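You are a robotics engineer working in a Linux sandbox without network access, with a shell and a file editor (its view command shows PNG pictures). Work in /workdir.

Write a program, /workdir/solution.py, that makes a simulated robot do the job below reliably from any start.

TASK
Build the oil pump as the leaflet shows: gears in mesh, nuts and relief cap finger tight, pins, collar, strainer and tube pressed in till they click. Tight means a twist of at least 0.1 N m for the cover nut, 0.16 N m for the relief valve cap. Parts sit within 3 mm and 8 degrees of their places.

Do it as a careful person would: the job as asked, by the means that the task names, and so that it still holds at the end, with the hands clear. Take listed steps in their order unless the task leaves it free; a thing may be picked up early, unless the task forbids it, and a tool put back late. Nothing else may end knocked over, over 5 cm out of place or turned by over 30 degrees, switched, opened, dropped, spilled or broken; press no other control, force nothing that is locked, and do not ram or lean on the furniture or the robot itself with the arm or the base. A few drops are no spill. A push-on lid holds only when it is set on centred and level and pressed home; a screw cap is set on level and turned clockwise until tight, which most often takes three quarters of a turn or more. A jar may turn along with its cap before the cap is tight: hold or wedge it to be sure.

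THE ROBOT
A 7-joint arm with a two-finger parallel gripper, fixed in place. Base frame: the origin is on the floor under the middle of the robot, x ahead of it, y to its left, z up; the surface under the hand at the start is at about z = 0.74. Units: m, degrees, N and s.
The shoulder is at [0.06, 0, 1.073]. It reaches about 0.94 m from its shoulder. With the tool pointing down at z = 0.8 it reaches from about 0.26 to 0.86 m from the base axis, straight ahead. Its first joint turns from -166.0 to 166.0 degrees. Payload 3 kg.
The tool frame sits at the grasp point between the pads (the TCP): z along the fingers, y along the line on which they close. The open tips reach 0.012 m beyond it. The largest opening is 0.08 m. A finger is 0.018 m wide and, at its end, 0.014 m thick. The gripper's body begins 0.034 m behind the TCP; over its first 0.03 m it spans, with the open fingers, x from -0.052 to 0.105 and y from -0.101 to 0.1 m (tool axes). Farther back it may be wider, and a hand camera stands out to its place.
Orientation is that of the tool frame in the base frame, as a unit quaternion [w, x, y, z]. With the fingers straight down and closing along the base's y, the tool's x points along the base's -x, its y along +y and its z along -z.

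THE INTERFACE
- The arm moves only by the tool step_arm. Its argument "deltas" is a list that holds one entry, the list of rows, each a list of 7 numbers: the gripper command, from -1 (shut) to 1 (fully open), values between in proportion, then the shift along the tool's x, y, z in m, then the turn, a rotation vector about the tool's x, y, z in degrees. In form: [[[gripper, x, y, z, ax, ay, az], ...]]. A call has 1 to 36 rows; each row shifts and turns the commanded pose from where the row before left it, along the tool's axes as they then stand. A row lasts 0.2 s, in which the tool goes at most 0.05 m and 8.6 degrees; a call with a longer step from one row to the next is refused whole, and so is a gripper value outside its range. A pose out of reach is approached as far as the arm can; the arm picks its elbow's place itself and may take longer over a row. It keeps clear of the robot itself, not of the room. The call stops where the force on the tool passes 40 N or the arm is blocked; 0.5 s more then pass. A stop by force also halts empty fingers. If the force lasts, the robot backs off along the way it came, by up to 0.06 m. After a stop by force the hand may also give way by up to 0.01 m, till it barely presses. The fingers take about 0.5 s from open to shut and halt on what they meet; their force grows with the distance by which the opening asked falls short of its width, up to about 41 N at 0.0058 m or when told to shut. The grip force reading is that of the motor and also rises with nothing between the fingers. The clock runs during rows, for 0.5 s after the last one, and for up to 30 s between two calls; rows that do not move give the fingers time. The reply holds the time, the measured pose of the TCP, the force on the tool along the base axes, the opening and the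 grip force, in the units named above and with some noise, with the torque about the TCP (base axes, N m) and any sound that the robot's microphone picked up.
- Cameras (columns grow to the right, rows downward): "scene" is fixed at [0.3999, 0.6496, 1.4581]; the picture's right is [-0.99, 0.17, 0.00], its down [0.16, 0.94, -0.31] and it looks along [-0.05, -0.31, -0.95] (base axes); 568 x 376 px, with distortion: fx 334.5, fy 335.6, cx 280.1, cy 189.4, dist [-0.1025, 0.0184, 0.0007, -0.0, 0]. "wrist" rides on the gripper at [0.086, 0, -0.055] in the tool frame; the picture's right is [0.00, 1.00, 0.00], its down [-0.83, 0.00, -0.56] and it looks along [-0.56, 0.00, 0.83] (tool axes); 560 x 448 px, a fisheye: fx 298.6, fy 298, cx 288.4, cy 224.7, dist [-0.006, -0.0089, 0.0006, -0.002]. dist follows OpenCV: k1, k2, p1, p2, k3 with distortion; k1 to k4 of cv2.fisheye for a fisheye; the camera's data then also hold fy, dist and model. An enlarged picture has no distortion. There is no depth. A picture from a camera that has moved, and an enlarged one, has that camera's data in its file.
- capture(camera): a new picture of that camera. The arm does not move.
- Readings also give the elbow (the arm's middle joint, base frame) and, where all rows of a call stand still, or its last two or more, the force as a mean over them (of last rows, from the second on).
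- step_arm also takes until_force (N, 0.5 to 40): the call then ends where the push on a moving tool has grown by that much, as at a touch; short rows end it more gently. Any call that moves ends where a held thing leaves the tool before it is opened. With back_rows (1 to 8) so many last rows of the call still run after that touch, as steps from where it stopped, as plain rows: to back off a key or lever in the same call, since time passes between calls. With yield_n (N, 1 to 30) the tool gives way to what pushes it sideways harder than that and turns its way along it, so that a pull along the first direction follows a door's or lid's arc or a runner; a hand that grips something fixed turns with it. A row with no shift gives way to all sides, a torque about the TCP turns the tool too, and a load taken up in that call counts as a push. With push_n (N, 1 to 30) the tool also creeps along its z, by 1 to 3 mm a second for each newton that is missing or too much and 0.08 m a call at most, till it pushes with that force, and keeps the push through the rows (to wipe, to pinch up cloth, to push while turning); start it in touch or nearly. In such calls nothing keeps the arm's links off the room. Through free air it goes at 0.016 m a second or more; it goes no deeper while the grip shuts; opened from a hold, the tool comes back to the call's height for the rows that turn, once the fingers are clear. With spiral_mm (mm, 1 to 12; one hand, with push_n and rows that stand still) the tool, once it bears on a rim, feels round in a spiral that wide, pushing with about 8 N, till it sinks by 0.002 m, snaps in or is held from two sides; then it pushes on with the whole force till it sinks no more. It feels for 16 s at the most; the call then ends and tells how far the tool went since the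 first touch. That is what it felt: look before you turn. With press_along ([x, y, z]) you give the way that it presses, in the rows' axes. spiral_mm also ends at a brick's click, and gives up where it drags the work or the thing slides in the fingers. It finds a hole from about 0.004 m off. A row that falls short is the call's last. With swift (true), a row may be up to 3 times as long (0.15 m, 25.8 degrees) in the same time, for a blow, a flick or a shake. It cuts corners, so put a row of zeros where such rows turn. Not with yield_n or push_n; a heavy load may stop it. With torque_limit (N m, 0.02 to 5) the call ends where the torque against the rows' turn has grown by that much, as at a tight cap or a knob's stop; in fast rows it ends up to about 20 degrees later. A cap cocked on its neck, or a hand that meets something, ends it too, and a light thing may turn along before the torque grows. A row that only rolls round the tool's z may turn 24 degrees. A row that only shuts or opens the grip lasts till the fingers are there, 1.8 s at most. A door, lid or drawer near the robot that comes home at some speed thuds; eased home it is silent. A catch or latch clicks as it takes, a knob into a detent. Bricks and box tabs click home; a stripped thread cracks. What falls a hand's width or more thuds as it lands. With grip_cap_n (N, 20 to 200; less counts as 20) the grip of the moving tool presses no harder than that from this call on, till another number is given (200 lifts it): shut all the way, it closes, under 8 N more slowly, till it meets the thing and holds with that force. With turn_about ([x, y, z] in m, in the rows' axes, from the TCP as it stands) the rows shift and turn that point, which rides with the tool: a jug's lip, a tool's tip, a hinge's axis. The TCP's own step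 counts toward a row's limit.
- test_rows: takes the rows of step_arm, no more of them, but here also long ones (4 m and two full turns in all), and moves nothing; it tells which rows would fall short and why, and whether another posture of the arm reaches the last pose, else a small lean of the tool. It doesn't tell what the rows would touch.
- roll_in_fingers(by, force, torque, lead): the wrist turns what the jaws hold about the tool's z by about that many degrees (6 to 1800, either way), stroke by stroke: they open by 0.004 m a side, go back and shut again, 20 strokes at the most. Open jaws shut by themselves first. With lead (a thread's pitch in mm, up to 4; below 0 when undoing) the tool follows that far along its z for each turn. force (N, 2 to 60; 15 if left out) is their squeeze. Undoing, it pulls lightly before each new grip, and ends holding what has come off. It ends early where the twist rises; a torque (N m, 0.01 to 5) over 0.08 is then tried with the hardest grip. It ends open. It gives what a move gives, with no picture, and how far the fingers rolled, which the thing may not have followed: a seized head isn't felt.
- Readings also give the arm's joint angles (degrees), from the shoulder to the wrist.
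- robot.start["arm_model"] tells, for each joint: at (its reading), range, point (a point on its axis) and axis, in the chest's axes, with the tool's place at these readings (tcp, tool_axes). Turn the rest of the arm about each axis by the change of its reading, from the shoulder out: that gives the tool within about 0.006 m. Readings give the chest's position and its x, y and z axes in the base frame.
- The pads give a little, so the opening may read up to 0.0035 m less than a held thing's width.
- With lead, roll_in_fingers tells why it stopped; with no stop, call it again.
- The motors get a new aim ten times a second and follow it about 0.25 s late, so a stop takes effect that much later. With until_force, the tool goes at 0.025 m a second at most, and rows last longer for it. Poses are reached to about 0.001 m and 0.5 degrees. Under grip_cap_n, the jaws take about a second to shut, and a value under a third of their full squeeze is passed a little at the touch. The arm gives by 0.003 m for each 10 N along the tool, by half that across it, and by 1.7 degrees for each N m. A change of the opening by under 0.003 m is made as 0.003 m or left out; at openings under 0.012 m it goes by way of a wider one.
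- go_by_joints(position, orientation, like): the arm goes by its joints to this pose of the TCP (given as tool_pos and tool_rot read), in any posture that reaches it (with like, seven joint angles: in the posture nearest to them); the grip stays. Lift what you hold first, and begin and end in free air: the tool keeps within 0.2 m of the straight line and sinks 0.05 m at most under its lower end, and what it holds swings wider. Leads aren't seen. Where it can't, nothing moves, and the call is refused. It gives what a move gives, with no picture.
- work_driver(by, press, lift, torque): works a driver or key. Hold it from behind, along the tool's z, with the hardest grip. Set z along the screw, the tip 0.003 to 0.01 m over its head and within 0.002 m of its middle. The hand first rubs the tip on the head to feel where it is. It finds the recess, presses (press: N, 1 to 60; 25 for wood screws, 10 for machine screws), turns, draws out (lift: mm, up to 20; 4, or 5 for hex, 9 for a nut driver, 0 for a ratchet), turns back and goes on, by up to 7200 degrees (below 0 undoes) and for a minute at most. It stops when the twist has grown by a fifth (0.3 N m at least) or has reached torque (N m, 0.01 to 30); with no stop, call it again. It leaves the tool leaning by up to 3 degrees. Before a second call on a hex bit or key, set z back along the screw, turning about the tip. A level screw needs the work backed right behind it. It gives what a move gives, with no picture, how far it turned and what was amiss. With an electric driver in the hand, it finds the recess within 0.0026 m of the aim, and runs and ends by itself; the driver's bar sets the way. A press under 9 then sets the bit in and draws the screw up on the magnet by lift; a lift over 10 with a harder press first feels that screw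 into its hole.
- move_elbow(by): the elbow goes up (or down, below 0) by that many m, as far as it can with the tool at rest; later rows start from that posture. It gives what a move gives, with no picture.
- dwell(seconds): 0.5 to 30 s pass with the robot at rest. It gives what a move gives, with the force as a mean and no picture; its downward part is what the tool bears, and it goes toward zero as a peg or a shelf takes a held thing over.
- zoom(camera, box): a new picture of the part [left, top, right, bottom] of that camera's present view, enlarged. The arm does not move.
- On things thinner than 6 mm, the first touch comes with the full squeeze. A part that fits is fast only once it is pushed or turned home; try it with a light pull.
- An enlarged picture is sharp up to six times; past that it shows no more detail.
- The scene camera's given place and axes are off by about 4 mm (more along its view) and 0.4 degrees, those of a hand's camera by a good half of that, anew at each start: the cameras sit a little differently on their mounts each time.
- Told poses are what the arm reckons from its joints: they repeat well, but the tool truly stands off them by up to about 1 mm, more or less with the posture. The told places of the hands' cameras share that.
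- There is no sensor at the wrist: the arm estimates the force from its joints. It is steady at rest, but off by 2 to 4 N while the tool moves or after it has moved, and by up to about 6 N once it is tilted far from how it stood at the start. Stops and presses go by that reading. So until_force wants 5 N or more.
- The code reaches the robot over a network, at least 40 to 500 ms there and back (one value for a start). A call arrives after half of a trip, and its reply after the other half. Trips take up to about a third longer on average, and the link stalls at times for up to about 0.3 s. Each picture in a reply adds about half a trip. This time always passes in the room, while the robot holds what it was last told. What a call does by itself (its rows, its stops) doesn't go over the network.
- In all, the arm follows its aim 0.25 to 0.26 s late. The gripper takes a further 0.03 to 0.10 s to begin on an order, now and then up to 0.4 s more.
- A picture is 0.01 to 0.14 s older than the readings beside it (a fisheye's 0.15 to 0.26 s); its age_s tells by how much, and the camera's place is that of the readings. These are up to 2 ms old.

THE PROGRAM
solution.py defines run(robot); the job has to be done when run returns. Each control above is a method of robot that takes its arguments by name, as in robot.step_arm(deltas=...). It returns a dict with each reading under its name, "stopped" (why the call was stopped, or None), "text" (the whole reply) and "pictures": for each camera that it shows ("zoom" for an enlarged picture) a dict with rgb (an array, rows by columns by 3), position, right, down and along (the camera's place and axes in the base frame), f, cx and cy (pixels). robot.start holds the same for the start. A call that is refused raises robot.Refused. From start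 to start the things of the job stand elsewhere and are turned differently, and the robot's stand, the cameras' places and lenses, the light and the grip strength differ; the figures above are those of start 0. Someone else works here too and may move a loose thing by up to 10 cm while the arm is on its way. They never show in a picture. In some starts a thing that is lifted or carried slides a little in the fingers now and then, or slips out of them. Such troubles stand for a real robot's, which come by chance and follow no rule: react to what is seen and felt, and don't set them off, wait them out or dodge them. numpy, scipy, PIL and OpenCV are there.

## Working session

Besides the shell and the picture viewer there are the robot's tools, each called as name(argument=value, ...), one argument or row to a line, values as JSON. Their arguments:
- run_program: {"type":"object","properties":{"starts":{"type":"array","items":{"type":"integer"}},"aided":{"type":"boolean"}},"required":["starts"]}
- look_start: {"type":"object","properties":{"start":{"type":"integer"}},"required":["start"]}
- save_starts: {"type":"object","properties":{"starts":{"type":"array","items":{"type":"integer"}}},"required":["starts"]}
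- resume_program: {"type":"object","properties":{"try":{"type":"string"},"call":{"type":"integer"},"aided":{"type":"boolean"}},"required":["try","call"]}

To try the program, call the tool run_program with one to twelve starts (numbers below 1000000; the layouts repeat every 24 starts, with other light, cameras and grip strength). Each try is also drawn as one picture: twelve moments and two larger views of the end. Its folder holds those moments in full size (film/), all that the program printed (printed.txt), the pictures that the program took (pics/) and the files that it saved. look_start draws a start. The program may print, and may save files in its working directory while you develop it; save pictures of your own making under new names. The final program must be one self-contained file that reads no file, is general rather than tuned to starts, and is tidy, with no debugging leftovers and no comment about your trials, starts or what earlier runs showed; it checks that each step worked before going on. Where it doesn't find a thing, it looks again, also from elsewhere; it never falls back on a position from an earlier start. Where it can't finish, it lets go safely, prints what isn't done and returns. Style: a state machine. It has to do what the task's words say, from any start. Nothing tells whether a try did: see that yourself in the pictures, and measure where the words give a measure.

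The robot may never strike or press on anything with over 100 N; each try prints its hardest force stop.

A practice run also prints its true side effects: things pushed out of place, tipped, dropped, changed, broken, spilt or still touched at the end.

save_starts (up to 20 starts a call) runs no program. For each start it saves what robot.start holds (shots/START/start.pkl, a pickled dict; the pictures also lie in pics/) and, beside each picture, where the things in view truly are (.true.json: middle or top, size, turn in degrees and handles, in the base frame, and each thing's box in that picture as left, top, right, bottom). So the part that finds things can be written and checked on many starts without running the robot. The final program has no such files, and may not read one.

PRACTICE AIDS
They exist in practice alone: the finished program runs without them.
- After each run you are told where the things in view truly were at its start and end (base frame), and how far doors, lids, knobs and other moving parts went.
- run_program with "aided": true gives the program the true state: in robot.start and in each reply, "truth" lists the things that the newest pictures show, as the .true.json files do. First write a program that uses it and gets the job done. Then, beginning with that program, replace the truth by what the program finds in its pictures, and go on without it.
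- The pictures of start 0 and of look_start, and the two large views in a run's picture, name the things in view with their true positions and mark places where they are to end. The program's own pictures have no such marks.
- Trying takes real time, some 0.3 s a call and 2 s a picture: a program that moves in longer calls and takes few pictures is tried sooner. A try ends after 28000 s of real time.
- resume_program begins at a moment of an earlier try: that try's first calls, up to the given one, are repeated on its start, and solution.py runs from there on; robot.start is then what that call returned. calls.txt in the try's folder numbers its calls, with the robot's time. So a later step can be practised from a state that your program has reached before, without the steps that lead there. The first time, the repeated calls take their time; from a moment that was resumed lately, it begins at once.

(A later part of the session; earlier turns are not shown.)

```bash
cd /workdir; cat dev/src/35_find.py
```

```text
# ---------------------------------------------------------------- finding things in pictures

@dataclass(eq=False)
class Thing:
    name: str
    pose: np.ndarray
    quality: float = 1.0

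    @property
    def shape(self):
        return SHAPES[self.name]

    @property
    def centre(self):
        return apply(self.pose, self.shape.centre)

    @property
    def axis(self):
        return self.pose[:3, 2]


def hand_things(tool, opening):
    fingers = [Thing('finger', tool @ turn(Z, side) @ shift(y=opening / 2)) for side in (0, 180)]
    return fingers + [Thing('palm', tool)]


def silhouette(thing, view, origin=(0, 0), size=None):
    """The thing's outline, filled, in the picture or in a window of it."""
    mask = np.zeros((view.size if size is None else size)[::-1], np.uint8)
    pixels = np.clip(view.project(apply(thing.pose, thing.shape.piece_points)) - origin, -4000, 4000)
    for piece in np.split(np.round(8 * pixels).astype(np.int32), thing.shape.piece_ends):
        cv2.fillConvexPoly(mask, cv2.convexHull(piece), 1, shift=3)
    return mask


def grown(mask, pixels):
    side = 2 * max(int(round(pixels)), 1) + 1
    return cv2.dilate(mask, cv2.getStructuringElement(cv2.MORPH_ELLIPSE, (side, side)))


def window(thing, view, margin):
    """Origin and size of the picture's part that holds the thing, with a margin in pixels."""
    pixels = np.clip(view.project(apply(thing.pose, thing.shape.piece_points)), -600, 1200)
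    low = np.floor(pixels.min(0) - margin).astype(int)
    return low, np.ceil(pixels.max(0) + margin).astype(int) - low + 1


def cut(image, origin, size):
    """A window of the image; zero where it sticks out."""
    part = np.zeros(size[::-1], np.float32)
    (x0, y0), (x1, y1) = np.maximum(origin, 0), np.minimum(origin + size, image.shape[::-1])
    if x1 > x0 and y1 > y0:
        part[y0 - origin[1]:y1 - origin[1], x0 - origin[0]:x1 - origin[0]] = image[y0:y1, x0:x1]
    return part


class Evidence:
    """Which pixels of a view speak for a thing of some colour (1), against it (-1) or tell nothing (0)."""

    def __init__(self, view, known, ground):
        self.view, self.tallies = view, {}
        self.occluders = [t for t in known if t.name not in BOARDS and view.sees(t.centre, -t.shape.radius)]
        self.occluders += hand_things(view.tool, view.opening)
        self.open = np.ones(view.size[::-1], np.int8)
        labels = [Thing('label', board.pose @ shift(y=board.shape.low[1])) for board in ground.boards]
        for thing in self.occluders + [label for label in labels if view.sees(label.centre, -40)]:
            fringe = 14 * view.scale(thing.centre) if thing.name == 'leaflet' else 2
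            self.open[grown(silhouette(thing, view), min(fringe, 30)) > 0] = 0
        rows, columns = np.mgrid[0:view.size[1]:4, 0:view.size[0]:4]
        spots = view.on_plane(np.c_[columns.ravel(), rows.ravel()] + 1.5, ground.table)
        on_bench = ground.margin(spots) > 3
        for thing in known:
            if thing.name == 'leaflet':
                along, behind, _ = apply(inverse(thing.pose), spots).T
                on_bench &= (np.abs(along) > 230) | (behind < 0)
        self.bench = cv2.resize(on_bench.reshape(rows.shape).astype(np.float32), tuple(view.size.tolist())) > 0.5

    def votes(self, colour):
        if colour not in self.tallies:
            region = self.open if colour == 'white' else self.open * self.bench
            against = region * ~self.view.shows(AKIN[colour]) if colour in AKIN else region
            self.tallies[colour] = np.where(self.view.shows(colour), region, -against)
        return self.tallies[colour]

    def hiders(self):
        return [(thing.shape, thing.pose) for thing in self.occluders]


def agreement(votes, mask, rim):
    """How well a filled outline, with the rim around it, matches the votes at each place: 1 at best."""
    own, other = np.maximum(votes, 0), np.maximum(-votes, 0)
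    hits, misses, spill = (cv2.matchTemplate(a, b.astype(np.float32), cv2.TM_CCORR)
                           for a, b in ((own, mask), (other, mask), (own, rim)))
    return hits / (0.85 * (hits + misses) + 0.15 * mask.sum() + spill + 1e-3)


def template(thing, view):
    width = np.clip(0.25 * thing.shape.radius, 3, 12) * view.scale(thing.centre)
    origin, size = window(thing, view, width + 2)
    mask = silhouette(thing, view, origin, size)
    return origin, size, mask, grown(mask, width) - grown(mask, 1)


def slide(thing, view, votes, reach):
    """The thing moved level to where its outline fits the votes best, within reach (pixels); and how well."""
    origin, size, mask, rim = template(thing, view)
    reach = np.ceil(np.broadcast_to(reach, 2)).astype(int)
    scores = agreement(cut(votes, origin - reach, size + 2 * reach), mask, rim)
    _, best, _, place = cv2.minMaxLoc(scores)
    centre = view.on_plane(view.project(thing.centre) + place - reach, thing.centre[2])[0]
    return Thing(thing.name, shift(*(centre - thing.centre)) @ thing.pose, best)


def attitudes(name):
    """The ways in which a thing of that kind may lie about."""
    kind = KINDS[name]
    for tilt in kind.tilts:
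        period = kind.period if tilt % 180 == 0 else 180 if tilt == 90 and kind.reversible else 360
        for yaw in np.arange(0, period or 1, 12 if period < 90 else 15):
            yield turn(Z, yaw) @ turn(Y if name != 'leaflet' else X, tilt)


def proposals(name, evidence, ground, rivals=()):
    """Rough poses for such a thing, one for each tilt at each patch of its colour that no two rival views show better."""
    view, shape, kind = evidence.view, SHAPES[name], KINDS[name]
    votes = evidence.votes(kind.colour)
    patches = cv2.morphologyEx((votes > 0).astype(np.uint8), cv2.MORPH_OPEN, np.ones((3, 3), np.uint8))
    _, _, boxes, _ = cv2.connectedComponentsWithStats(patches)
    thin, medium, long = np.sort(shape.high - shape.low)
    least = medium * (thin if name in PARTS else long / 2)
    found = []
    for left, top, width, height, area in boxes[1:]:
        middle = (left + width / 2, top + height / 2)
        spot = view.on_plane(middle, ground.table + 15)[0]
        better = sum(rival.margin(spot) > view.margin(spot) for rival in rivals)
        if area < 0.3 * least * view.scale(spot) ** 2 or better > 1:
            continue
        best = {}
        for attitude in attitudes(name):
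            thing = Thing(name, attitude)
            for _ in range(2):
                place = view.on_plane(middle, max(thing.centre[2], ground.table))[0]
                thing = ground.lower(Thing(name, shift(*(place - thing.centre)) @ thing.pose))
            spare = np.abs(np.array([width, height]) - window(thing, view, 0)[1])
            thing = slide(thing, view, votes, spare / 2 + 3)
            tilt = round(angle_between(attitude[:3, 2], Z))
            if tilt not in best or thing.quality > best[tilt].quality:
                best[tilt] = thing
        for thing in best.values():
            if thing.quality > 0.4:
                found += [slide(rest, view, votes, 4) for rest in resting_poses(thing, ground)]
    return found


def resting_poses(thing, ground):
    """How the thing may rest at about this place: one way on even ground, several at an edge."""
    if thing.name not in PARTS or np.ptp(ground.height(apply(thing.pose, 1.2 * thing.shape.hull - 0.2 * thing.shape.centre))) == 0:
        return [ground.lower(thing)]
    rests = [ground.lower(thing)]
    for offset in [np.zeros(3)] + [3 * level(angle) for angle in range(0, 360, 90)]:
        rest = ground.settle(Thing(thing.name, shift(*offset) @ thing.pose))
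        if not any(angle_between(rest.axis, other.axis) < 6 and abs(rest.centre[2] - other.centre[2]) < 3 for other in rests):
            rests.append(rest)
    return rests


def judge(thing, evidences):
    """Sets the thing's quality, 0 to 1, from how its outline, edges and brightness bear out in the views."""
    kind, fills, shades, weights = KINDS[thing.name], [], [], []
    for evidence in evidences:
        origin, size, mask, rim = template(thing, evidence.view)
        votes = cut(evidence.votes(kind.colour), origin, size)
        seen = np.abs(votes[mask > 0]).sum() / max(mask.sum(), 1)
        if seen > 0.25:
            fills.append(agreement(votes, mask, rim).item())
            shades.append(np.median(cut(evidence.view.shade, origin, size)[mask * cut(evidence.open, origin, size) > 0]))
            weights.append(seen ** 2)
    if not fills:
        return Thing(thing.name, thing.pose, 0.0)
    hiders = {evidence.view: evidence.hiders() for evidence in evidences}
    support = edge_support(thing.shape, thing.pose, list(hiders), hiders.get)
    shade = np.average(shades, weights=weights)
    judge.parts = (np.average(fills, weights=weights), support, shade)
    off_shade = max(kind.shade[0] - shade, shade - kind.shade[1], 0)
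    return Thing(thing.name, thing.pose, np.average(fills, weights=weights) * np.sqrt(support) * np.exp(-2 * off_shade))


def right_way_round(thing, views, occluders):
    """Of the poses in which the part looks nearly the same, the one that its telling detail bears out best."""
    if thing.name not in TWINS:
        return thing
    detail, twins = TWINS[thing.name]
    poses = [thing.pose @ twin for twin in twins]
    return Thing(thing.name, max(poses, key=lambda T: edge_support(detail, T, views, occluders)), thing.quality)


def refine(thing, evidences, ground):
    """Fits a roughly placed part to the edges in the views that show it best."""
    evidences = [e for e in evidences if e.view.sees(thing.centre, -thing.shape.radius / 3)]
    evidences = sorted(evidences, key=lambda e: -e.view.scale(thing.centre) * max(e.view.margin(thing.centre), 1) ** 0.3)
    hiders = {evidence.view: evidence.hiders() for evidence in evidences[:4]}
    views, shape, T, period = list(hiders), thing.shape, thing.pose, KINDS[thing.name].period
    step = 60 / shape.radius
    stages = [((2, 2, 0, 0, 0, 9 if thing.axis[2] < 0.95 or period == 360 else 0), np.eye(3))]
    if 0 < period < 360:
        stages.insert(0, ((1, 1, 0, 0, 0, period / 2), T[:3, :3]))
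    for ranges, axes in stages:
        poses = nearby(T, apply(T, shape.centre), ranges, (1, 1, 1, 1, 1, step), axes)
        T = poses[search(shape, poses, views, 0.5, hiders.get).argmax()]
    reaches = (2.5, 1.5, 1, 0.7, 0.5)
    T = fit(shape, T, views, reaches, (30, 30, 30 if len(views) > 1 else 0.1, 30, 30, 60), occluders=hiders.get)
    free = right_way_round(Thing(thing.name, T), views, hiders.get)
    rest = ground.settle(free)
    afloat = np.linalg.norm(rest.centre - free.centre)
    rest = judge(Thing(thing.name, fit(shape, rest.pose, views, reaches[1:], RESTING, occluders=hiders.get)), evidences[:4])
    free = judge(free, evidences[:4])
    free.quality *= np.interp(afloat, (3, 9), (0.93, 0.8))
    return max(rest, free, key=lambda t: t.quality)


def climb(thing, evidences):
    """Shifts and turns a large thing on the table while the match of its outline improves."""
    def match(T):
        total = 0
        for evidence in evidences:
            votes = evidence.votes(KINDS[thing.name].colour)
            total += votes[silhouette(Thing(thing.name, T), evidence.view) > 0].sum()
        return total

    T, best = thing.pose, match(thing.pose)
    for size in thing.shape.radius * np.array([0.2, 0.1, 0.05, 0.02, 0.01]):
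        angle = np.degrees(size / thing.shape.radius)
        for _ in range(12):
            moves = [shift(*size * level(a)) for a in range(0, 360, 45)]
            moves += [about(T[:3, 3], turn(Z, a)) for a in (angle, -angle)]
            scores = [match(move @ T) for move in moves]
            if max(scores) <= best:
                break
            T, best = moves[int(np.argmax(scores))] @ T, max(scores)
    return Thing(thing.name, T, best)


def find_large(name, views, known, ground):
    """Finds the body, a board or the leaflet in wide views."""
    evidences = [Evidence(view, known, ground) for view in views]
    rough = sorted((t for e in evidences for t in proposals(name, e, ground)), key=lambda t: -t.quality)[:3]
    starts = [Thing(name, t.pose @ turn(Z, spin)) for t in rough for spin in ([0, 180] if name == 'body' else [0])]
    if name == 'leaflet':
        starts = [ground.lower(Thing(name, shift(*t.centre) @ turn(Z, heading(t.centre) - 90) @ turn(X, 60)
                                      @ shift(*-t.shape.centre))) for t in rough]
    if not starts:
        return None
    found = (judge(climb(thing, evidences), evidences) for thing in starts)
    return max(found, key=lambda thing: thing.quality)


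def alike(a, b, distance=4.0):
    same_axis = angle_between(a.axis, b.axis) < 15 or KINDS[a.name].reversible and angle_between(a.axis, -b.axis) < 15
    same_turn = KINDS[a.name].period < 360 or angle_between(a.pose[:3, 0], b.pose[:3, 0]) < 20
    return np.linalg.norm(a.centre - b.centre) < distance and same_axis and same_turn


def overlap(a, b):
    small, large = sorted((a, b), key=lambda thing: thing.shape.radius)
    if np.linalg.norm(a.centre - b.centre) > a.shape.radius + b.shape.radius:
        return False
    inner = small.shape.centre + 0.7 * (small.shape.skin - small.shape.centre)
    return (large.shape.contains(apply(inverse(large.pose) @ small.pose, inner)).mean() > 0.1
            or np.linalg.norm(a.centre - b.centre) < 0.6 * small.shape.radius)


def detect(wanted, views, known, ground, least=0.5):
    """Finds the wanted parts (a name for each piece) in the views, beside the known things: large ones first."""
    found = []
    for large in (True, False):
        names = [name for name in wanted if (SHAPES[name].radius > 26) == large]
        evidences = [Evidence(view, known + found, ground) for view in views]
        candidates = [thing for name in sorted(set(names)) for thing in
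                      candidates_for(name, 3 + 3 * names.count(name), evidences, ground) if thing.quality > least]
        detect.candidates = candidates + ([] if large else detect.candidates)
        found += assign(names, candidates)
    return found


def candidates_for(name, most, evidences, ground):
    views = [evidence.view for evidence in evidences]
    distinct = []
    for thing in sorted((t for e in evidences for t in proposals(name, e, ground, views)), key=lambda t: -t.quality):
        if not any(alike(thing, other, 2.0) for other in distinct):
            distinct.append(thing)
    judged = sorted((judge_roughly(thing, evidences) for thing in distinct[:3 * most]), key=lambda t: -t.quality)
    return [refine(thing, evidences, ground) for thing in judged[:most]]


def assign(names, candidates):
    """Gives each name at most one candidate and each place at most one name, for the best total quality."""
    places = []
    for thing in sorted(candidates, key=lambda t: -t.quality):
        place = next((place for place in places if overlap(thing, next(iter(place.values())))), None)
        if place is None:
            places.append({thing.name: thing})
        else:
            place.setdefault(thing.name, thing)
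    gains = np.array([[place[name].quality if name in place else 0 for place in places] for name in names])
    rows, columns = linear_sum_assignment(gains.reshape(len(names), len(places)), maximize=True)
    return [places[column][names[row]] for row, column in zip(rows, columns) if gains[row, column] > 0]


def judge_roughly(thing, evidences):
    """The thing with its outline's mean agreement in all views that show it as its quality."""
    scores = [slide(thing, e.view, e.votes(KINDS[thing.name].colour), 3).quality
              for e in evidences if e.view.sees(thing.centre, thing.shape.radius / 2)]
    return Thing(thing.name, thing.pose, np.mean([thing.quality] + scores))


class Ground:
    """The bench's top: its height, the outline of its mat and the boards that things may lie on."""

    def __init__(self, table, views):
        self.table = table
        points = []
        for view in views:
            mat = (view.shows('mat') & (view.shade > -0.8)).astype(np.uint8)
            _, labels, stats, _ = cv2.connectedComponentsWithStats(cv2.erode(mat, np.ones((3, 3), np.uint8)))
            large = 1 + np.flatnonzero(stats[1:, 4] > 0.2 * stats[1:, 4].max(initial=0))
            points.append(view.on_plane(np.argwhere(np.isin(labels, large))[:, ::-1], table))
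        self.outline = cv2.boxPoints(cv2.minAreaRect(np.vstack(points)[:, :2].astype(np.float32))).astype(float)
        self.lay([])

    def margin(self, points):
        """How far inside the mat's outline each point lies."""
        sides = unit(np.roll(self.outline, -1, axis=0) - self.outline)
        inward = sides[:, ::-1] * [-1, 1]
        inward *= np.sign((self.outline.mean(0) - self.outline[0]) @ inward[0])
        return (np.asarray(points)[..., :2] @ inward.T - np.sum(self.outline * inward, axis=1)).min(-1)

    def lay(self, things):
        """Draws the height map anew, with these level things on the table."""
        self.boards = [thing for thing in things if thing.name in BOARDS]
        self.corner = self.outline.min(0) - 50
        self.relief = np.zeros(np.ceil(np.ptp(self.outline, axis=0) + 100).astype(int)[::-1], np.uint8)
        tops = [apply(t.pose, solid.vertices()[-1]) for t in things for solid in t.shape.solids if not solid.hole]
        for top in sorted(tops, key=lambda top: top[0, 2]):
            ring = np.round(8 * (top[:, :2] - self.corner)).astype(np.int32)
            cv2.fillConvexPoly(self.relief, ring, int(round(top[0, 2] - self.table)), shift=3)

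    def height(self, points):
        cells = np.clip(np.round(points[..., :2] - self.corner).astype(int), 0, np.array(self.relief.shape[::-1]) - 1)
        return self.table + self.relief[cells[..., 1], cells[..., 0]]

    def lower(self, thing):
        """The thing raised or lowered until it just touches the ground."""
        points = apply(thing.pose, thing.shape.hull)
        floor = self.height(points) if thing.name in PARTS else self.table
        return Thing(thing.name, shift(z=np.max(floor - points[:, 2])) @ thing.pose, thing.quality)

    def settle(self, thing):
        """The thing lowered and tipped as far as its weight would tip it."""
        def weight_point(t):
            return apply(t.pose, t.shape.weight_point)

        thing = self.lower(thing)
        side = unit(np.cross(Z, thing.axis))
        axes = [side, -side] if abs(thing.axis[2]) < 0.7 else [level(a) for a in range(0, 360, 30)]
        for angle in (4, 1):
            for _ in range(12):
                tipped = [self.lower(Thing(thing.name, about(weight_point(thing), turn(axis, angle)) @ thing.pose,
                                           thing.quality)) for axis in axes]
                lowest = min(tipped, key=lambda t: weight_point(t)[2])
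                if weight_point(lowest)[2] > weight_point(thing)[2] - 0.005 * angle:
                    break
                thing = lowest
        return thing
```

```bash
cd /workdir; cat dev/src/40_arm.py dev/src/45_space.py
```

```text
# ---------------------------------------------------------------- the arm

class Kinematics:
    """Forward and inverse kinematics from the arm model that the robot tells at the start."""

    def __init__(self, start):
        model = start['arm_model']
        chest = pose(np.array(start['chest axes']).T, 1000 * np.array(start['chest position']))
        self.zero, self.limits = np.array(model['at']), np.array(model['range'])
        self.points = apply(chest, 1000 * np.array(model['point']))
        self.axes = unit(np.array(model['axis']) @ chest[:3, :3].T)
        self.tool = chest @ pose(Rotation.from_matrix(np.array(model['tool_axes']).T).as_matrix(),
                                 1000 * np.array(model['tcp']))
        self.shoulder = self.points[1]
        self.cross = np.array([np.cross(np.eye(3), axis) for axis in self.axes])
        self.square = self.cross @ self.cross

    def forward(self, q):
        angle = np.radians(q - self.zero)[:, None, None]
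        turns = np.eye(3) + np.sin(angle) * self.cross + (1 - np.cos(angle)) * self.square
        R, t = np.eye(3), np.zeros(3)
        points, axes = np.empty((7, 3)), np.empty((7, 3))
        for i in range(7):
            points[i], axes[i] = R @ self.points[i] + t, R @ self.axes[i]
            R = R @ turns[i]
            t = points[i] - R @ self.points[i]
        return pose(R, t) @ self.tool, points, axes

    def within_reach(self, T):
        """A quick test, from the wrist's distance to the shoulder."""
        to_shoulder = self.shoulder - (T[:3, 3] - 210.4 * T[:3, 2])
        along = to_shoulder @ T[:3, 2]
        return np.hypot(np.linalg.norm(to_shoulder - along * T[:3, 2]) - 88, along) < 717

    def solve(self, T, seed, comfort=0.3):
        """Joint angles for the pose, found from the seed, or None."""
        q = np.array(seed, float)
        low, high = self.limits[:, 0] + 5, self.limits[:, 1] - 5
        low[3] = 30
        for k in range(40):
            now, points, axes = self.forward(q)
            error = np.r_[(T[:3, 3] - now[:3, 3]) / 300, cv2.Rodrigues(T[:3, :3] @ now[:3, :3].T)[0].ravel()]
            if np.abs(error).max() < 1e-3 and (k > 8 or not comfort):
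                return q
            J = np.vstack([np.cross(axes, now[:3, 3] - points).T / 300, axes.T])
            right = J.T @ np.linalg.inv(J @ J.T + 1e-3 * np.eye(6))
            step = np.degrees(right @ error)
            if comfort and k < 10:
                wish = np.clip(q, low + 25, high - 25) - q
                wish[2] -= 0.5 * q[2]
                step += comfort * (wish - right @ (J @ wish))
            q = np.clip(q + step * min(1, 25 / max(np.abs(step).max(), 1e-9)), low, high)
        return None

    def postures(self, T):
        """Elbow-up joint angles that reach the pose."""
        if not self.within_reach(T):
            return []
        azimuth = heading(T[:3, 3] - 200 * T[:3, 2] - self.shoulder)
        wrists = [(0, 50)] if T[2, 2] < -0.8 else [(0, 50), (100, 70), (-100, 70)]
        found = []
        for twist, bend in wrists:
            seed = np.array([azimuth, 20, 0, 110, twist, bend, 0.0])
            start = self.forward(seed)[0]
            x = inverse(start)[:3, :3] @ (swing(T[:3, 2], start[:3, 2]) @ T)[:3, 0]
            seed[6] = wrap(heading(x) + 45) - 45
            q = self.solve(T, np.clip(seed, *self.limits.T))
            if q is not None and all(np.abs(q - other).max() > 15 for other in found):
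                found.append(q)
        return found

    def strain(self, q):
        """Grows as joints near their ends or the arm its full stretch."""
        room = np.minimum(q - self.limits[:, 0], self.limits[:, 1] - q)
        return np.sum(np.maximum(0, 1 - room / 25) ** 2) + max(0, 1 - (q[3] - 30) / 30) ** 2 + (q[2] / 120) ** 2


class Arm:
    """The robot's controls in mm and base-frame poses; keeps track of the commanded pose."""

    def __init__(self, robot):
        self.robot = robot
        self.kinematics = Kinematics(robot.start)
        self.offset, self.sightings = np.zeros(3), []
        self._read(robot.start)
        self.aim, self.asked = self.tool, 80.0
        wrist = robot.start['pictures']['wrist']
        self.lens = {key: wrist[key] for key in ('f', 'fy', 'cx', 'cy', 'dist')}
        self.frame = np.array(wrist['rgb'].shape[1::-1])
        self.camera = Camera(inverse(pose(self.kinematics.tool[:3, :3], self.tool[:3, 3])) @ told_camera_pose(wrist))

    def _read(self, reply):
        w, x, y, z = reply['tool_rot']
        self.tool = pose(Rotation.from_quat([x, y, z, w]).as_matrix(), 1000 * np.array(reply['tool_pos']) + self.offset)
        self.joints = np.array(reply['joint angles'], float)
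        self.force = np.array(reply.get('mean force', reply['ft_force']), float)
        self.opening = 1000 * reply['opening']
        self.reply = reply
        return reply

    def _rows(self, poses):
        rows, last = [], self.aim
        for T in poses:
            step = inverse(last) @ T
            rows.append([self.asked / 40 - 1, *(step[:3, 3] / 1000), *rotation_vector(step)])
            last = T
        return [[[float(value) for value in row] for row in rows]]

    def follow(self, poses, **options):
        """Runs one row for each pose; tells whether all of them ran."""
        for first in range(0, len(poses), 36):
            part = poses[first:first + 36]
            reply = self._read(self.robot.step_arm(deltas=self._rows(part), **options))
            self.aim = self.tool if reply['stopped'] else part[-1]
            if reply['stopped']:
                return False
        return True

    def line(self, target, stride=30.0, start=None):
        """Poses along the straight way to the target, stride mm apart at the most."""
        start = self.aim if start is None else start
        way, spin = target[:3, 3] - start[:3, 3], rotation_vector(target @ inverse(start))
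        count = int(max(1, np.ceil(np.linalg.norm(way) / stride), np.ceil(np.linalg.norm(spin) / 8)))
        return [pose(cv2.Rodrigues(np.radians(spin * s))[0] @ start[:3, :3], start[:3, 3] + way * s)
                for s in np.arange(1, count + 1) / count]

    def move(self, target, stride=30.0, rest=0, **options):
        if not rest and np.allclose(target, self.aim, atol=1e-6):
            return True
        return self.follow(self.line(target, stride) + [target] * rest, **options)

    def jump(self, target, joints):
        x, y, z, w = Rotation.from_matrix(target[:3, :3]).as_quat()
        reply = self._read(self.robot.go_by_joints(position=[float(v) for v in (target[:3, 3] - self.offset) / 1000],
                                                   orientation=[float(v) for v in (w, x, y, z)],
                                                   like=[float(v) for v in joints]))
        self.aim = self.tool if reply['stopped'] else target
        return not reply['stopped']

    def set_opening(self, width, **options):
        self.asked = float(np.clip(width, 0, 80))
        return self.follow([self.aim], **options)

    def rest(self, seconds=0.5):
        self._read(self.robot.dwell(seconds=seconds))

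    def picture(self, point, size):
        """An enlarged wrist picture that shows size mm around the point."""
        local = apply(inverse(self.tool @ self.camera.mount @ self.camera.correction), point)
        lens = self.lens
        matrix = np.array([[lens['f'], 0, lens['cx']], [0, lens['fy'], lens['cy']], [0, 0, 1]], float)
        middle = cv2.fisheye.distortPoints(np.array([[local[:2] / local[2]]]), matrix, np.array(lens['dist'], float))
        half = np.clip(lens['f'] * np.arctan(size / 2 / np.linalg.norm(local)), self.frame[0] / 12, self.frame[1] / 2)
        middle = np.clip(middle.ravel(), half, self.frame - half)
        reply = self.robot.zoom(camera='wrist', box=[float(v) for v in (*(middle - half), *(middle + half))])
        view = View(reply['pictures']['zoom'], self.camera, self.opening)
        self._align(view)
        return view

    def _align(self, view):
        """Takes up the small offset between the told places of the tool and of its camera; the camera's count."""
        R = self.tool[:3, :3]
        gap = view.told[:3, 3] - self.tool[:3, 3] + self.offset
        self.sightings.append(np.c_[R, np.eye(3), gap])
        rows = np.vstack([*self.sightings, np.c_[np.zeros((3, 3)), 0.7 * np.eye(3), np.zeros(3)]])
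        self.camera.mount[:3, 3] = np.linalg.lstsq(rows[:, :6], rows[:, 6], rcond=None)[0][:3]
        change = shift(*gap - R @ self.camera.mount[:3, 3] - self.offset)
        self.offset, self.tool, self.aim = self.offset + change[:3, 3], change @ self.tool, change @ self.aim


def tool_down(yaw, tilt=0.0):
    """Fingers down with the camera's side towards yaw; a positive tilt lowers that side."""
    x = level(yaw)
    return pose(np.column_stack([x, np.cross(-Z, x), -Z])) @ turn(Y, -tilt)


# ---------------------------------------------------------------- free space

def box_points(x0, x1, y0, y1, z0, z1, spacing):
    """Points on the faces of a box."""
    ticks = [np.linspace(a, b, int(np.ceil((b - a) / spacing)) + 1) for a, b in ((x0, x1), (y0, y1), (z0, z1))]
    grid = np.stack(np.meshgrid(*ticks), -1).reshape(-1, 3)
    return grid[np.any((grid == grid.min(0)) | (grid == grid.max(0)), axis=1)]


def tube_points(radius, z0, z1, spacing):
    ring = radius * circle_points(np.arange(0, 360, np.degrees(spacing / radius)))
    return np.vstack([np.c_[ring, np.full(len(ring), z)] for z in np.arange(z0, z1 + 1, spacing)])


PAD_MIDDLE = 2.8  # along the tool's z
FINGER = np.vstack([box_points(-9, 9, 0, 14.5, -6.2, 12, 3), box_points(-10, 10, 9, 22, -14, -6, 3.4),
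                    box_points(-11, 11, 11, 28, -36, -14, 4.4)])
HAND = np.vstack([box_points(-23, 23, -101, 101, -60, -35, 9), box_points(-32, 32, -101, 101, -104, -60, 11),
                  box_points(-53, -26, -16, 16, -90, -48, 9), box_points(32, 88, -15, 15, -85, -60, 10),
                  apply(shift(86, 0, -55) @ turn(Y, -34), box_points(-12, 12, -15, 15, -24, 1, 9)),
                  tube_points(46, -160, -100, 12), tube_points(58, -260, -164, 16)])
BALL = unit(np.array([d for d in itertools.product((-1, 0, 1), (-1, 0, 1), (-1, 0)) if any(d)], float))
TIGHT, WIDE, LOOSE = 2, 8, 25  # sideways gaps to keep: for fingers, for the hand, and on the way


def finger_points(opening):
    one = FINGER + [0, opening / 2, 0]
    return np.vstack([one, one * [1, -1, 1]])


class Space:
    """Height maps of the bench with all that is on it, widened by each gap; things not yet found may be unknown mm high."""

    def __init__(self, ground, kinematics, unknown=0):
        self.ground, self.kinematics = ground, kinematics
        self.corner = ground.outline.min(0) - 200
        self.bare = np.full(np.ceil(np.ptp(ground.outline, axis=0) + 400).astype(int)[::-1], 150, np.uint8)
        middle = ground.outline.mean(0)
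        known = ground.outline + 70 * unit(ground.outline - middle)
        front = np.argsort(np.linalg.norm(known, axis=1))[:2]
        across = unit(known[front].mean(0) - middle)
        known = cv2.convexHull(np.vstack([known, known[front] + 900 * across]).astype(np.float32))
        cv2.fillConvexPoly(self.bare, np.round(known - self.corner).astype(np.int32), unknown)
        self.patches, self.things, self.maps = {}, None, {}

    def _patch(self, thing):
        """Corner and heights of the part of each map that the thing covers."""
        points = apply(thing.pose, thing.shape.fine_skin) - [*self.corner, self.ground.table]
        cells = np.round(points[:, :2]).astype(int)
        low = cells.min(0) - LOOSE - 4
        heights = np.zeros((cells.max(0) - low + LOOSE + 5)[::-1], np.uint8)
        np.maximum.at(heights, tuple((cells - low).T[::-1]), np.clip(np.ceil(points[:, 2]), 0, 255).astype(np.uint8))
        heights = cv2.morphologyEx(heights, cv2.MORPH_CLOSE, np.ones((5, 5), np.uint8))
        return low, {gap: grown(heights, gap) for gap in (TIGHT, WIDE, LOOSE)}

    def fill(self, things):
        """Draws the maps with these things in them."""
        if things == self.things:
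            return
        self.things = list(things)
        self.maps = {gap: self.bare.copy() for gap in (TIGHT, WIDE, LOOSE)}
        for thing in things:
            key = (thing.name, thing.pose.round(1).tobytes())
            if key not in self.patches:
                self.patches[key] = self._patch(thing)
            low, patches = self.patches[key]
            for gap, patch in patches.items():
                x0, y0 = np.maximum(low, 0)
                part = self.maps[gap][y0:max(low[1] + patch.shape[0], 0), x0:max(low[0] + patch.shape[1], 0)]
                np.maximum(part, patch[y0 - low[1]:, x0 - low[0]:][:part.shape[0], :part.shape[1]], out=part)

    def top(self, points, gap):
        cells = np.clip((points[..., :2] - self.corner + 0.5).astype(int), 0, np.array(self.bare.shape[::-1]) - 1)
        return self.ground.table + self.maps[gap][cells[..., 1], cells[..., 0]]

    def depth(self, points, gap):
        """How far the points would have to rise to be clear; below 0 if they are."""
        return float(np.max(self.top(points, gap) - points[:, 2]))

    def rise(self, tool, *openings):
        """How far the hand would have to rise from that pose to work there with these openings."""
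        fingers = apply(tool, np.vstack([finger_points(opening) for opening in openings]))
        return max(self.depth(fingers, TIGHT) + 1, self.depth(apply(tool, HAND), WIDE) + 3)

    def link_depth(self, joints):
        _, points, axes = self.kinematics.forward(joints)
        elbow, wrist = points[3], points[4]
        centres = [elbow + s * (wrist - elbow) for s in (0, 0.25, 0.5, 0.75, 1)]
        centres += [centre + side * axes[5] for centre in centres[3:] for side in (-65, 65)]
        return self.depth((np.array(centres)[:, None] + 58 * BALL).reshape(-1, 3), LOOSE) + 8

    def travel_rise(self, tool, opening, load):
        """How far the hand, with the load's points (tool frame), would have to rise to be free to travel."""
        points = np.vstack([finger_points(opening)[::7], HAND[::3], load])
        return self.depth(apply(tool, points), LOOSE) + 25
```

```bash
cd /workdir; cat dev/src/50_plan.py
```

```text
# ---------------------------------------------------------------- planning

@dataclass
class Band:
    """A stretch of a part, along its axis, that the pads can close on, and the directions in which they can."""
    bottom: float
    top: float
    width: float
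    period: float = 0   # the directions come that many degrees apart; any will do if 0
    phase: float = 0


# The first band of each part is the one by which it is fitted.
BANDS = {
    'pin': [Band(0, 22, 11.8)],
    'spindle': [Band(0, 50, 14)],
    'idler gear': [Band(0, 25, 45.8, 36, 18)],
    'drive gear': [Band(45, 70, 14), Band(10, 35, 45.8, 36, 18)],
    'cover': [Band(12, 25.4, 27.9, 180, 90)],
    'nut': [Band(2.5, 12, 13, 60)],
    'plunger': [Band(0, 22, 16)],
    'spring': [Band(0, 29.4, 13.8)],
    'cap': [Band(3, 21, 30, 60)],
    'sprocket': [Band(7, 16.8, 26.4), Band(0, 6, 53.4)],
    'collar': [Band(0, 12, 22)],
    'tube': [Band(22, 60, 19)],
    'strainer': [Band(68, 82, 56), Band(27, 47, 20)],
}
# For parts that lie: where their end faces are, and how far above the axis the pads take them.
ENDS = {'pin': (0, 22, 0), 'spindle': (0, 50, 0), 'idler gear': (0, 25, 12), 'drive gear': (10, 35, 19),
        'nut': (0.5, 12, 0), 'plunger': (0, 22, 0), 'spring': (0.5, 29.4, 0), 'cap': (0, 24, 0), 'collar': (0, 12, 2),
        'tube': (0, 60, 0)}
TILTS = (0, 12, 19, 25, 31, -12, -24, -34, -44)


@dataclass
class Stance:
    """A pose of the tool with joint angles that reach it."""
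    tool: np.ndarray
    joints: np.ndarray
    cost: float
    hold: 'Hold' = None


@dataclass
class Hold:
    """A part in the fingers: its pose in the tool's frame, its width there and an opening that clears it."""
    name: str
    pose: np.ndarray
    width: float
    clear: float

    @property
    def load(self):
        return apply(self.pose, SHAPES[self.name].hull[::5])


def raised(T, height):
    return shift(z=height) @ T


def lean_of(T):
    return angle_between(T[:3, 2], Z)


def frames(thing):
    """The thing's pose, and the one with its ends changed over where they are alike."""
    flipped = thing.pose @ about(thing.shape.centre, turn(X, 180))
    return [thing.pose, flipped] if KINDS[thing.name].reversible else [thing.pose]


def upright(thing):
    return min(frames(thing), key=lean_of)


def tipping_angle(shape):
    foot = shape.corners[shape.corners[:, 2] < shape.low[2] + 0.2]
    return np.degrees(np.arctan2(np.abs(foot[:, :2]).max(0).min(), shape.weight_point[2]))


def tool_at(point, closing, tilt):
    """The tool with its pads' middle at the point, closing along that direction and tilted about it."""
    x = unit(np.cross(closing, -Z))
    return pose(np.column_stack([x, closing, np.cross(x, closing)]), point) @ turn(Y, -tilt) @ shift(z=-PAD_MIDDLE)


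def pad_reach(tilt):
    """How far below their middle the tilted pads end."""
    return 9.2 * np.abs(level(tilt)).sum()


def closings(T, band):
    directions = [T[:3, :3] @ level(yaw) for yaw in np.arange(0, 360, band.period or 15) + band.phase]
    return [direction for direction in directions if abs(direction[2]) < 0.27]


def fitting_grips(thing, bite):
    """Tool poses from straight above, with bite mm of the part between the pads: (tool, width, how far it may rise)."""
    T, band = upright(thing), BANDS[thing.name][0]
    if lean_of(T) < 6:
        for closing in closings(T, band):
            point = apply(T, [0, 0, band.top - bite + pad_reach(0)])
            yield tool_at(point, level(heading(closing)), 0), band.width, min(bite - 7, 4)


def moving_grips(thing):
    """Tool poses in which the part can be carried, however it lies: (tool, width, how far it may rise)."""
    T = upright(thing)
    lean = lean_of(T)
    if abs(lean - 90) > 45:
        for band, tilt in itertools.product(BANDS[thing.name], TILTS):
            bite, sign = min(band.top - band.bottom, 15), np.sign(90 - lean)
            point = apply(T, [0, 0, (band.top if sign > 0 else band.bottom) + sign * (pad_reach(tilt) - bite)])
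            for closing in closings(T, band):
                yield tool_at(point, closing, tilt), band.width, bite - 6 - abs(tilt) / 20
        return
    across = unit(np.cross(Z, T[:3, 2]))
    for tilt, side in itertools.product(TILTS, (1, -1)):
        give = pad_reach(tilt) - 3 - min(abs(tilt), 24) / 16
        for band in BANDS[thing.name]:
            inset = min(4, (band.top - band.bottom) / 2)
            for height in np.linspace(band.bottom + inset, band.top - inset, int((band.top - band.bottom) // 10) + 1):
                yield tool_at(apply(T, [0, 0, height]), side * across, tilt), band.width, give
        if thing.name in ENDS and abs(lean - 90) < 22:
            bottom, top, above = ENDS[thing.name]
            for aside in (0, 5, -5):
                point = apply(T, [0, 0, (bottom + top) / 2]) + above * np.cross(T[:3, 2], across) + aside * across
                yield tool_at(point, side * T[:3, 2], tilt), top - bottom, give


def awkward_grips(thing):
    """The same grips with the tool rolled to one side, or turned so that the closing pads have to turn the part."""
    for tool, width, give in moving_grips(thing):
        middle = apply(tool, [0, 0, PAD_MIDDLE])
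        for roll in (-24, -16, -8, 8, 16, 24):
            yield about(middle, turn(level(heading(tool[:3, 1]) + 90), roll)) @ tool, width, give
        if abs(lean_of(thing.pose) - 90) < 45:
            for skew in (-24, -12, 12, 24):
                yield about(middle, turn(Z, skew)) @ tool, width + abs(skew) / 5, give


def fouls(thing, tool, width, opening):
    """Whether the part itself is in the way of the hand, or of the pads as they close."""
    x, y, z = apply(inverse(tool) @ thing.pose, thing.shape.hull).T
    pads = (np.abs(x) < 9.5) & (z < 12) & (z > -7) & (np.abs(y) > width / 2 + 2)
    fingers = (np.abs(x) < 12) & (z <= -7) & (np.abs(y) > width / 2 + 8) & (np.abs(y) < opening / 2 + 30)
    palm = z < np.interp(x, (-60, -56, -28, -25, 25, 28, 66, 70), (-200, -45, -45, -32, -32, -55, -55, -40))
    return (pads | fingers | palm).any()


def on_floor(name, attitude):
    """The pose of a part in that attitude, its middle over the origin and its lowest point just above it."""
    R = pose(attitude[:3, :3])
    return shift(*-apply(R, SHAPES[name].centre)[:2], 0.3 - apply(R, SHAPES[name].hull)[:, 2].min()) @ R


def righted(hold, overturned=False):
    """The attitude nearest upright in which the hand can let the part go on the bench; None if it would fall back."""
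    if KINDS[hold.name].reversible and hold.pose[:3, 2] @ (X - Z) < 0:
        hold.pose = hold.pose @ about(SHAPES[hold.name].centre, turn(X, 180))
    axis = unit(np.cross(hold.pose[2, :3], -Z))
    for lean in np.arange(0, 112 if overturned else 0.55 * tipping_angle(SHAPES[hold.name]), 2):
        tool = on_floor(hold.name, turn(axis, lean)) @ inverse(hold.pose)
        sunk = max(3 - apply(tool, HAND)[:, 2].min(), 1 - apply(tool, finger_points(hold.width + 6))[:, 2].min())
        if sunk < (9 if overturned else 0):
            return turn(axis, lean)
    return None


class Planner:
    """Chooses grips, places and ways that keep the robot clear of all it knows of."""

    def __init__(self, space):
        self.space, self.kinematics = space, space.kinematics

    def stances(self, options, near, most):
        """Stances, the cheapest first, for the best of the options (cost, tool, hold) that the arm reaches."""
        found = []
        options = sorted((o for o in options if self.kinematics.within_reach(o[1])), key=lambda option: option[0])
        for tried, (cost, tool, hold) in enumerate(options):
            if tried >= (most if found else 4 * most):
                break
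            for q in self.kinematics.postures(tool):
                above = self.kinematics.solve(raised(tool, 125), q, 0)
                if above is not None and self.space.link_depth(q) < 0:
                    strain = max(self.kinematics.strain(q), self.kinematics.strain(above))
                    if strain < 0.9:
                        found.append(Stance(tool, q, cost + 1.5 * strain + np.abs(q - near).max() / 300, hold))
        return sorted(found, key=lambda stance: stance.cost)

    def pick_options(self, thing, grips):
        """Those of the grips that there is room for, as (cost, tool, hold)."""
        options = []
        for tool, width, give in grips:
            if not self.kinematics.within_reach(tool):
                continue
            for gap, penalty in ((14, 0), (9, 0.3), (5, 1.0)):
                opening = min(width + gap, 80)
                rise = max(self.space.rise(tool, width, opening), 0)
                while rise <= give and fouls(thing, raised(tool, rise), width, opening):
                    rise += 1.5
                if rise <= give:
                    tool = raised(tool, rise)
                    crowded = self.space.depth(apply(tool, finger_points(opening)), WIDE) > 0
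                    askew = angle_between(tool[:3, 2], -Z) / 60 + 3 * abs(tool[2, 1])
                    askew += np.hypot(*(tool[:3, 3] - apply(thing.pose, thing.shape.weight_point))[:2]) / 100
                    hold = Hold(thing.name, inverse(tool) @ upright(thing), width, opening)
                    options.append((penalty + 0.3 * crowded + rise / 15 + askew, tool, hold))
                    break
        return options

    def places(self, hold, goals, near, spare):
        """Stances for bringing the held part to one of the goals (cost, pose), or to within spare mm above it."""
        options = []
        for cost, goal in goals:
            tool = goal @ inverse(hold.pose)
            if self.kinematics.within_reach(tool):
                rise = max(self.space.rise(tool, hold.width + 6), 0)
                if rise <= spare:
                    options.append((cost + rise / 12, raised(tool, rise), hold))
        return self.stances(options, near, 10)

    def free_spots(self, around):
        """Bare places on the mat that the arm reaches with ease, the handiest first."""
        ground = self.space.ground
        ticks = np.arange(-600, 601, 25)
        spots = np.array([[*(around[:2] + offset), ground.table] for offset in itertools.product(ticks, ticks)])
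        reach = np.linalg.norm((spots - self.kinematics.shoulder)[:, :2], axis=1)
        spots = spots[(ground.margin(spots) > 60) & (reach > 400) & (reach < 720)]
        rim = np.array([r * level(angle) for r in (5, 15) for angle in range(0, 360, 30)])
        spots = spots[(self.space.top(spots[:, None] + rim, LOOSE) == ground.table).all(1)]
        wide = np.array([r * level(angle) for r in (50, 90, 130) for angle in range(0, 360, 20)])
        clutter = np.clip(self.space.top(spots[:, None] + wide, LOOSE) - ground.table - 8, 0, 50).mean(1)
        spots = spots[np.argsort(np.linalg.norm(spots - around, axis=1) + 40 * clutter)]
        apart = []
        for spot in spots:
            if all(np.linalg.norm(spot - other) > 55 for other in apart) and len(apart) < 16:
                apart.append(spot)
        return apart

    def set_downs(self, hold, attitude, spots, near, drop=0.5):
        """Stances for setting the held part down, turned any way about the vertical from that attitude."""
        attitude, hull, ground = on_floor(hold.name, attitude), SHAPES[hold.name].hull[::3], self.space.ground
        for first in range(0, len(spots), 2):
            goals = [(0.1 * k, shift(*spot) @ turn(Z, yaw) @ attitude)
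                     for k, spot in enumerate(spots[first:first + 2]) for yaw in range(0, 360, 20)]
            goals = [(cost, goal) for cost, goal in goals if self.space.top(apply(goal, hull), WIDE).max() == ground.table
                     and ground.margin(apply(goal, hull)).min() > 15]
            stances = self.places(hold, goals, near, drop)
            if stances:
                return stances
        return []

    def to_fit(self, thing, seat, goals, near):
        """A pick from which the part can go straight to its seat, or None."""
        for pick in self.stances(self.pick_options(thing, fitting_grips(thing, seat.bite)), near, 12)[:6]:
            if self.places(pick.hold, goals, pick.joints, seat.spare):
                return pick
        return None

    def to_stand(self, thing, near):
        """A pick from which the part can be set down nearer upright, on a free spot; or None."""
        overturned = lean_of(upright(thing)) > 135
        options = []
        for cost, tool, hold in self.pick_options(thing, moving_grips(thing)):
            attitude = righted(hold, overturned)
            if attitude is not None:
                options.append((cost + lean_of(attitude) / tipping_angle(thing.shape), tool, hold))
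        spots = self.free_spots(thing.centre) if options else []
        for pick in self.stances(options, near, 16)[:4]:
            if self.set_downs(pick.hold, righted(pick.hold, overturned), spots, pick.joints, 10 if overturned else 0.5):
                return pick
        return None

    def to_shift(self, thing, near):
        """A pick from which the part can be laid elsewhere as it lies, or None."""
        for grips in (moving_grips, awkward_grips):
            picks = self.stances(self.pick_options(thing, grips(thing)), near, 16)
            if picks:
                return picks[0]
        return None

    def lay_down(self, hold, attitude, around, near):
        """A stance for laying the held part where it can be stood up from, or None."""
        spots = self.free_spots(around)
        fallback = None
        for first in range(0, len(spots), 2):
            for stance in self.set_downs(hold, attitude, spots[first:first + 2], near, 4)[:4]:
                fallback = fallback or stance
                if self.to_stand(self.space.ground.settle(Thing(hold.name, stance.tool @ hold.pose)), stance.joints):
                    return stance
        return fallback

    def way(self, start, end, opening, load):
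        """Joint angles to pass on a clear way by the joints, arched by the shoulder as far as need be; or None."""
        shoulder = np.eye(7)[1]
        routes = [[start, end]]
        for lift in (5, 10, 17, 26, 38):
            routes += [[start, (start + end) / 2 - lift * shoulder, end],
                       [start, start - lift * shoulder, end - lift * shoulder, end]]
        for route in routes:
            stops = []
            for a, b in zip(route, route[1:]):
                leg = self.leg(a, b, opening, load)
                if leg is None:
                    break
                stops += leg
            else:
                return stops
        return None

    def leg(self, start, end, opening, load):
        """Stops that cut a move by the joints into nearly straight pieces; None if it isn't clear."""
        count = int(np.abs(end - start).max() // 24 + 1) * 6
        path = start + np.linspace(0, 1, count + 1)[:, None] * (end - start)
        tools = [self.kinematics.forward(q)[0] for q in path]
        if (any(self.space.travel_rise(tool, opening, load) > 10 for tool in tools)
                or any(self.space.link_depth(q) > 0 for q in path[::2]) or end[1] < self.kinematics.limits[1, 0] + 5):
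            return None
        places = np.array([tool[:3, 3] for tool in tools])
        for pieces in (1, 2, 3, 6):
            ends = np.arange(pieces + 1) * count // pieces
            if all(straight_enough(places[a:b + 1]) for a, b in zip(ends, ends[1:])):
                return list(path[ends[1:]])
        return None


def straight_enough(places):
    chord = places[0] + np.linspace(0, 1, len(places))[:, None] * (places[-1] - places[0])
    return np.linalg.norm(places - chord, axis=1).max() < 150 and places[:, 2].min() > places[[0, -1], 2].min() - 30
```

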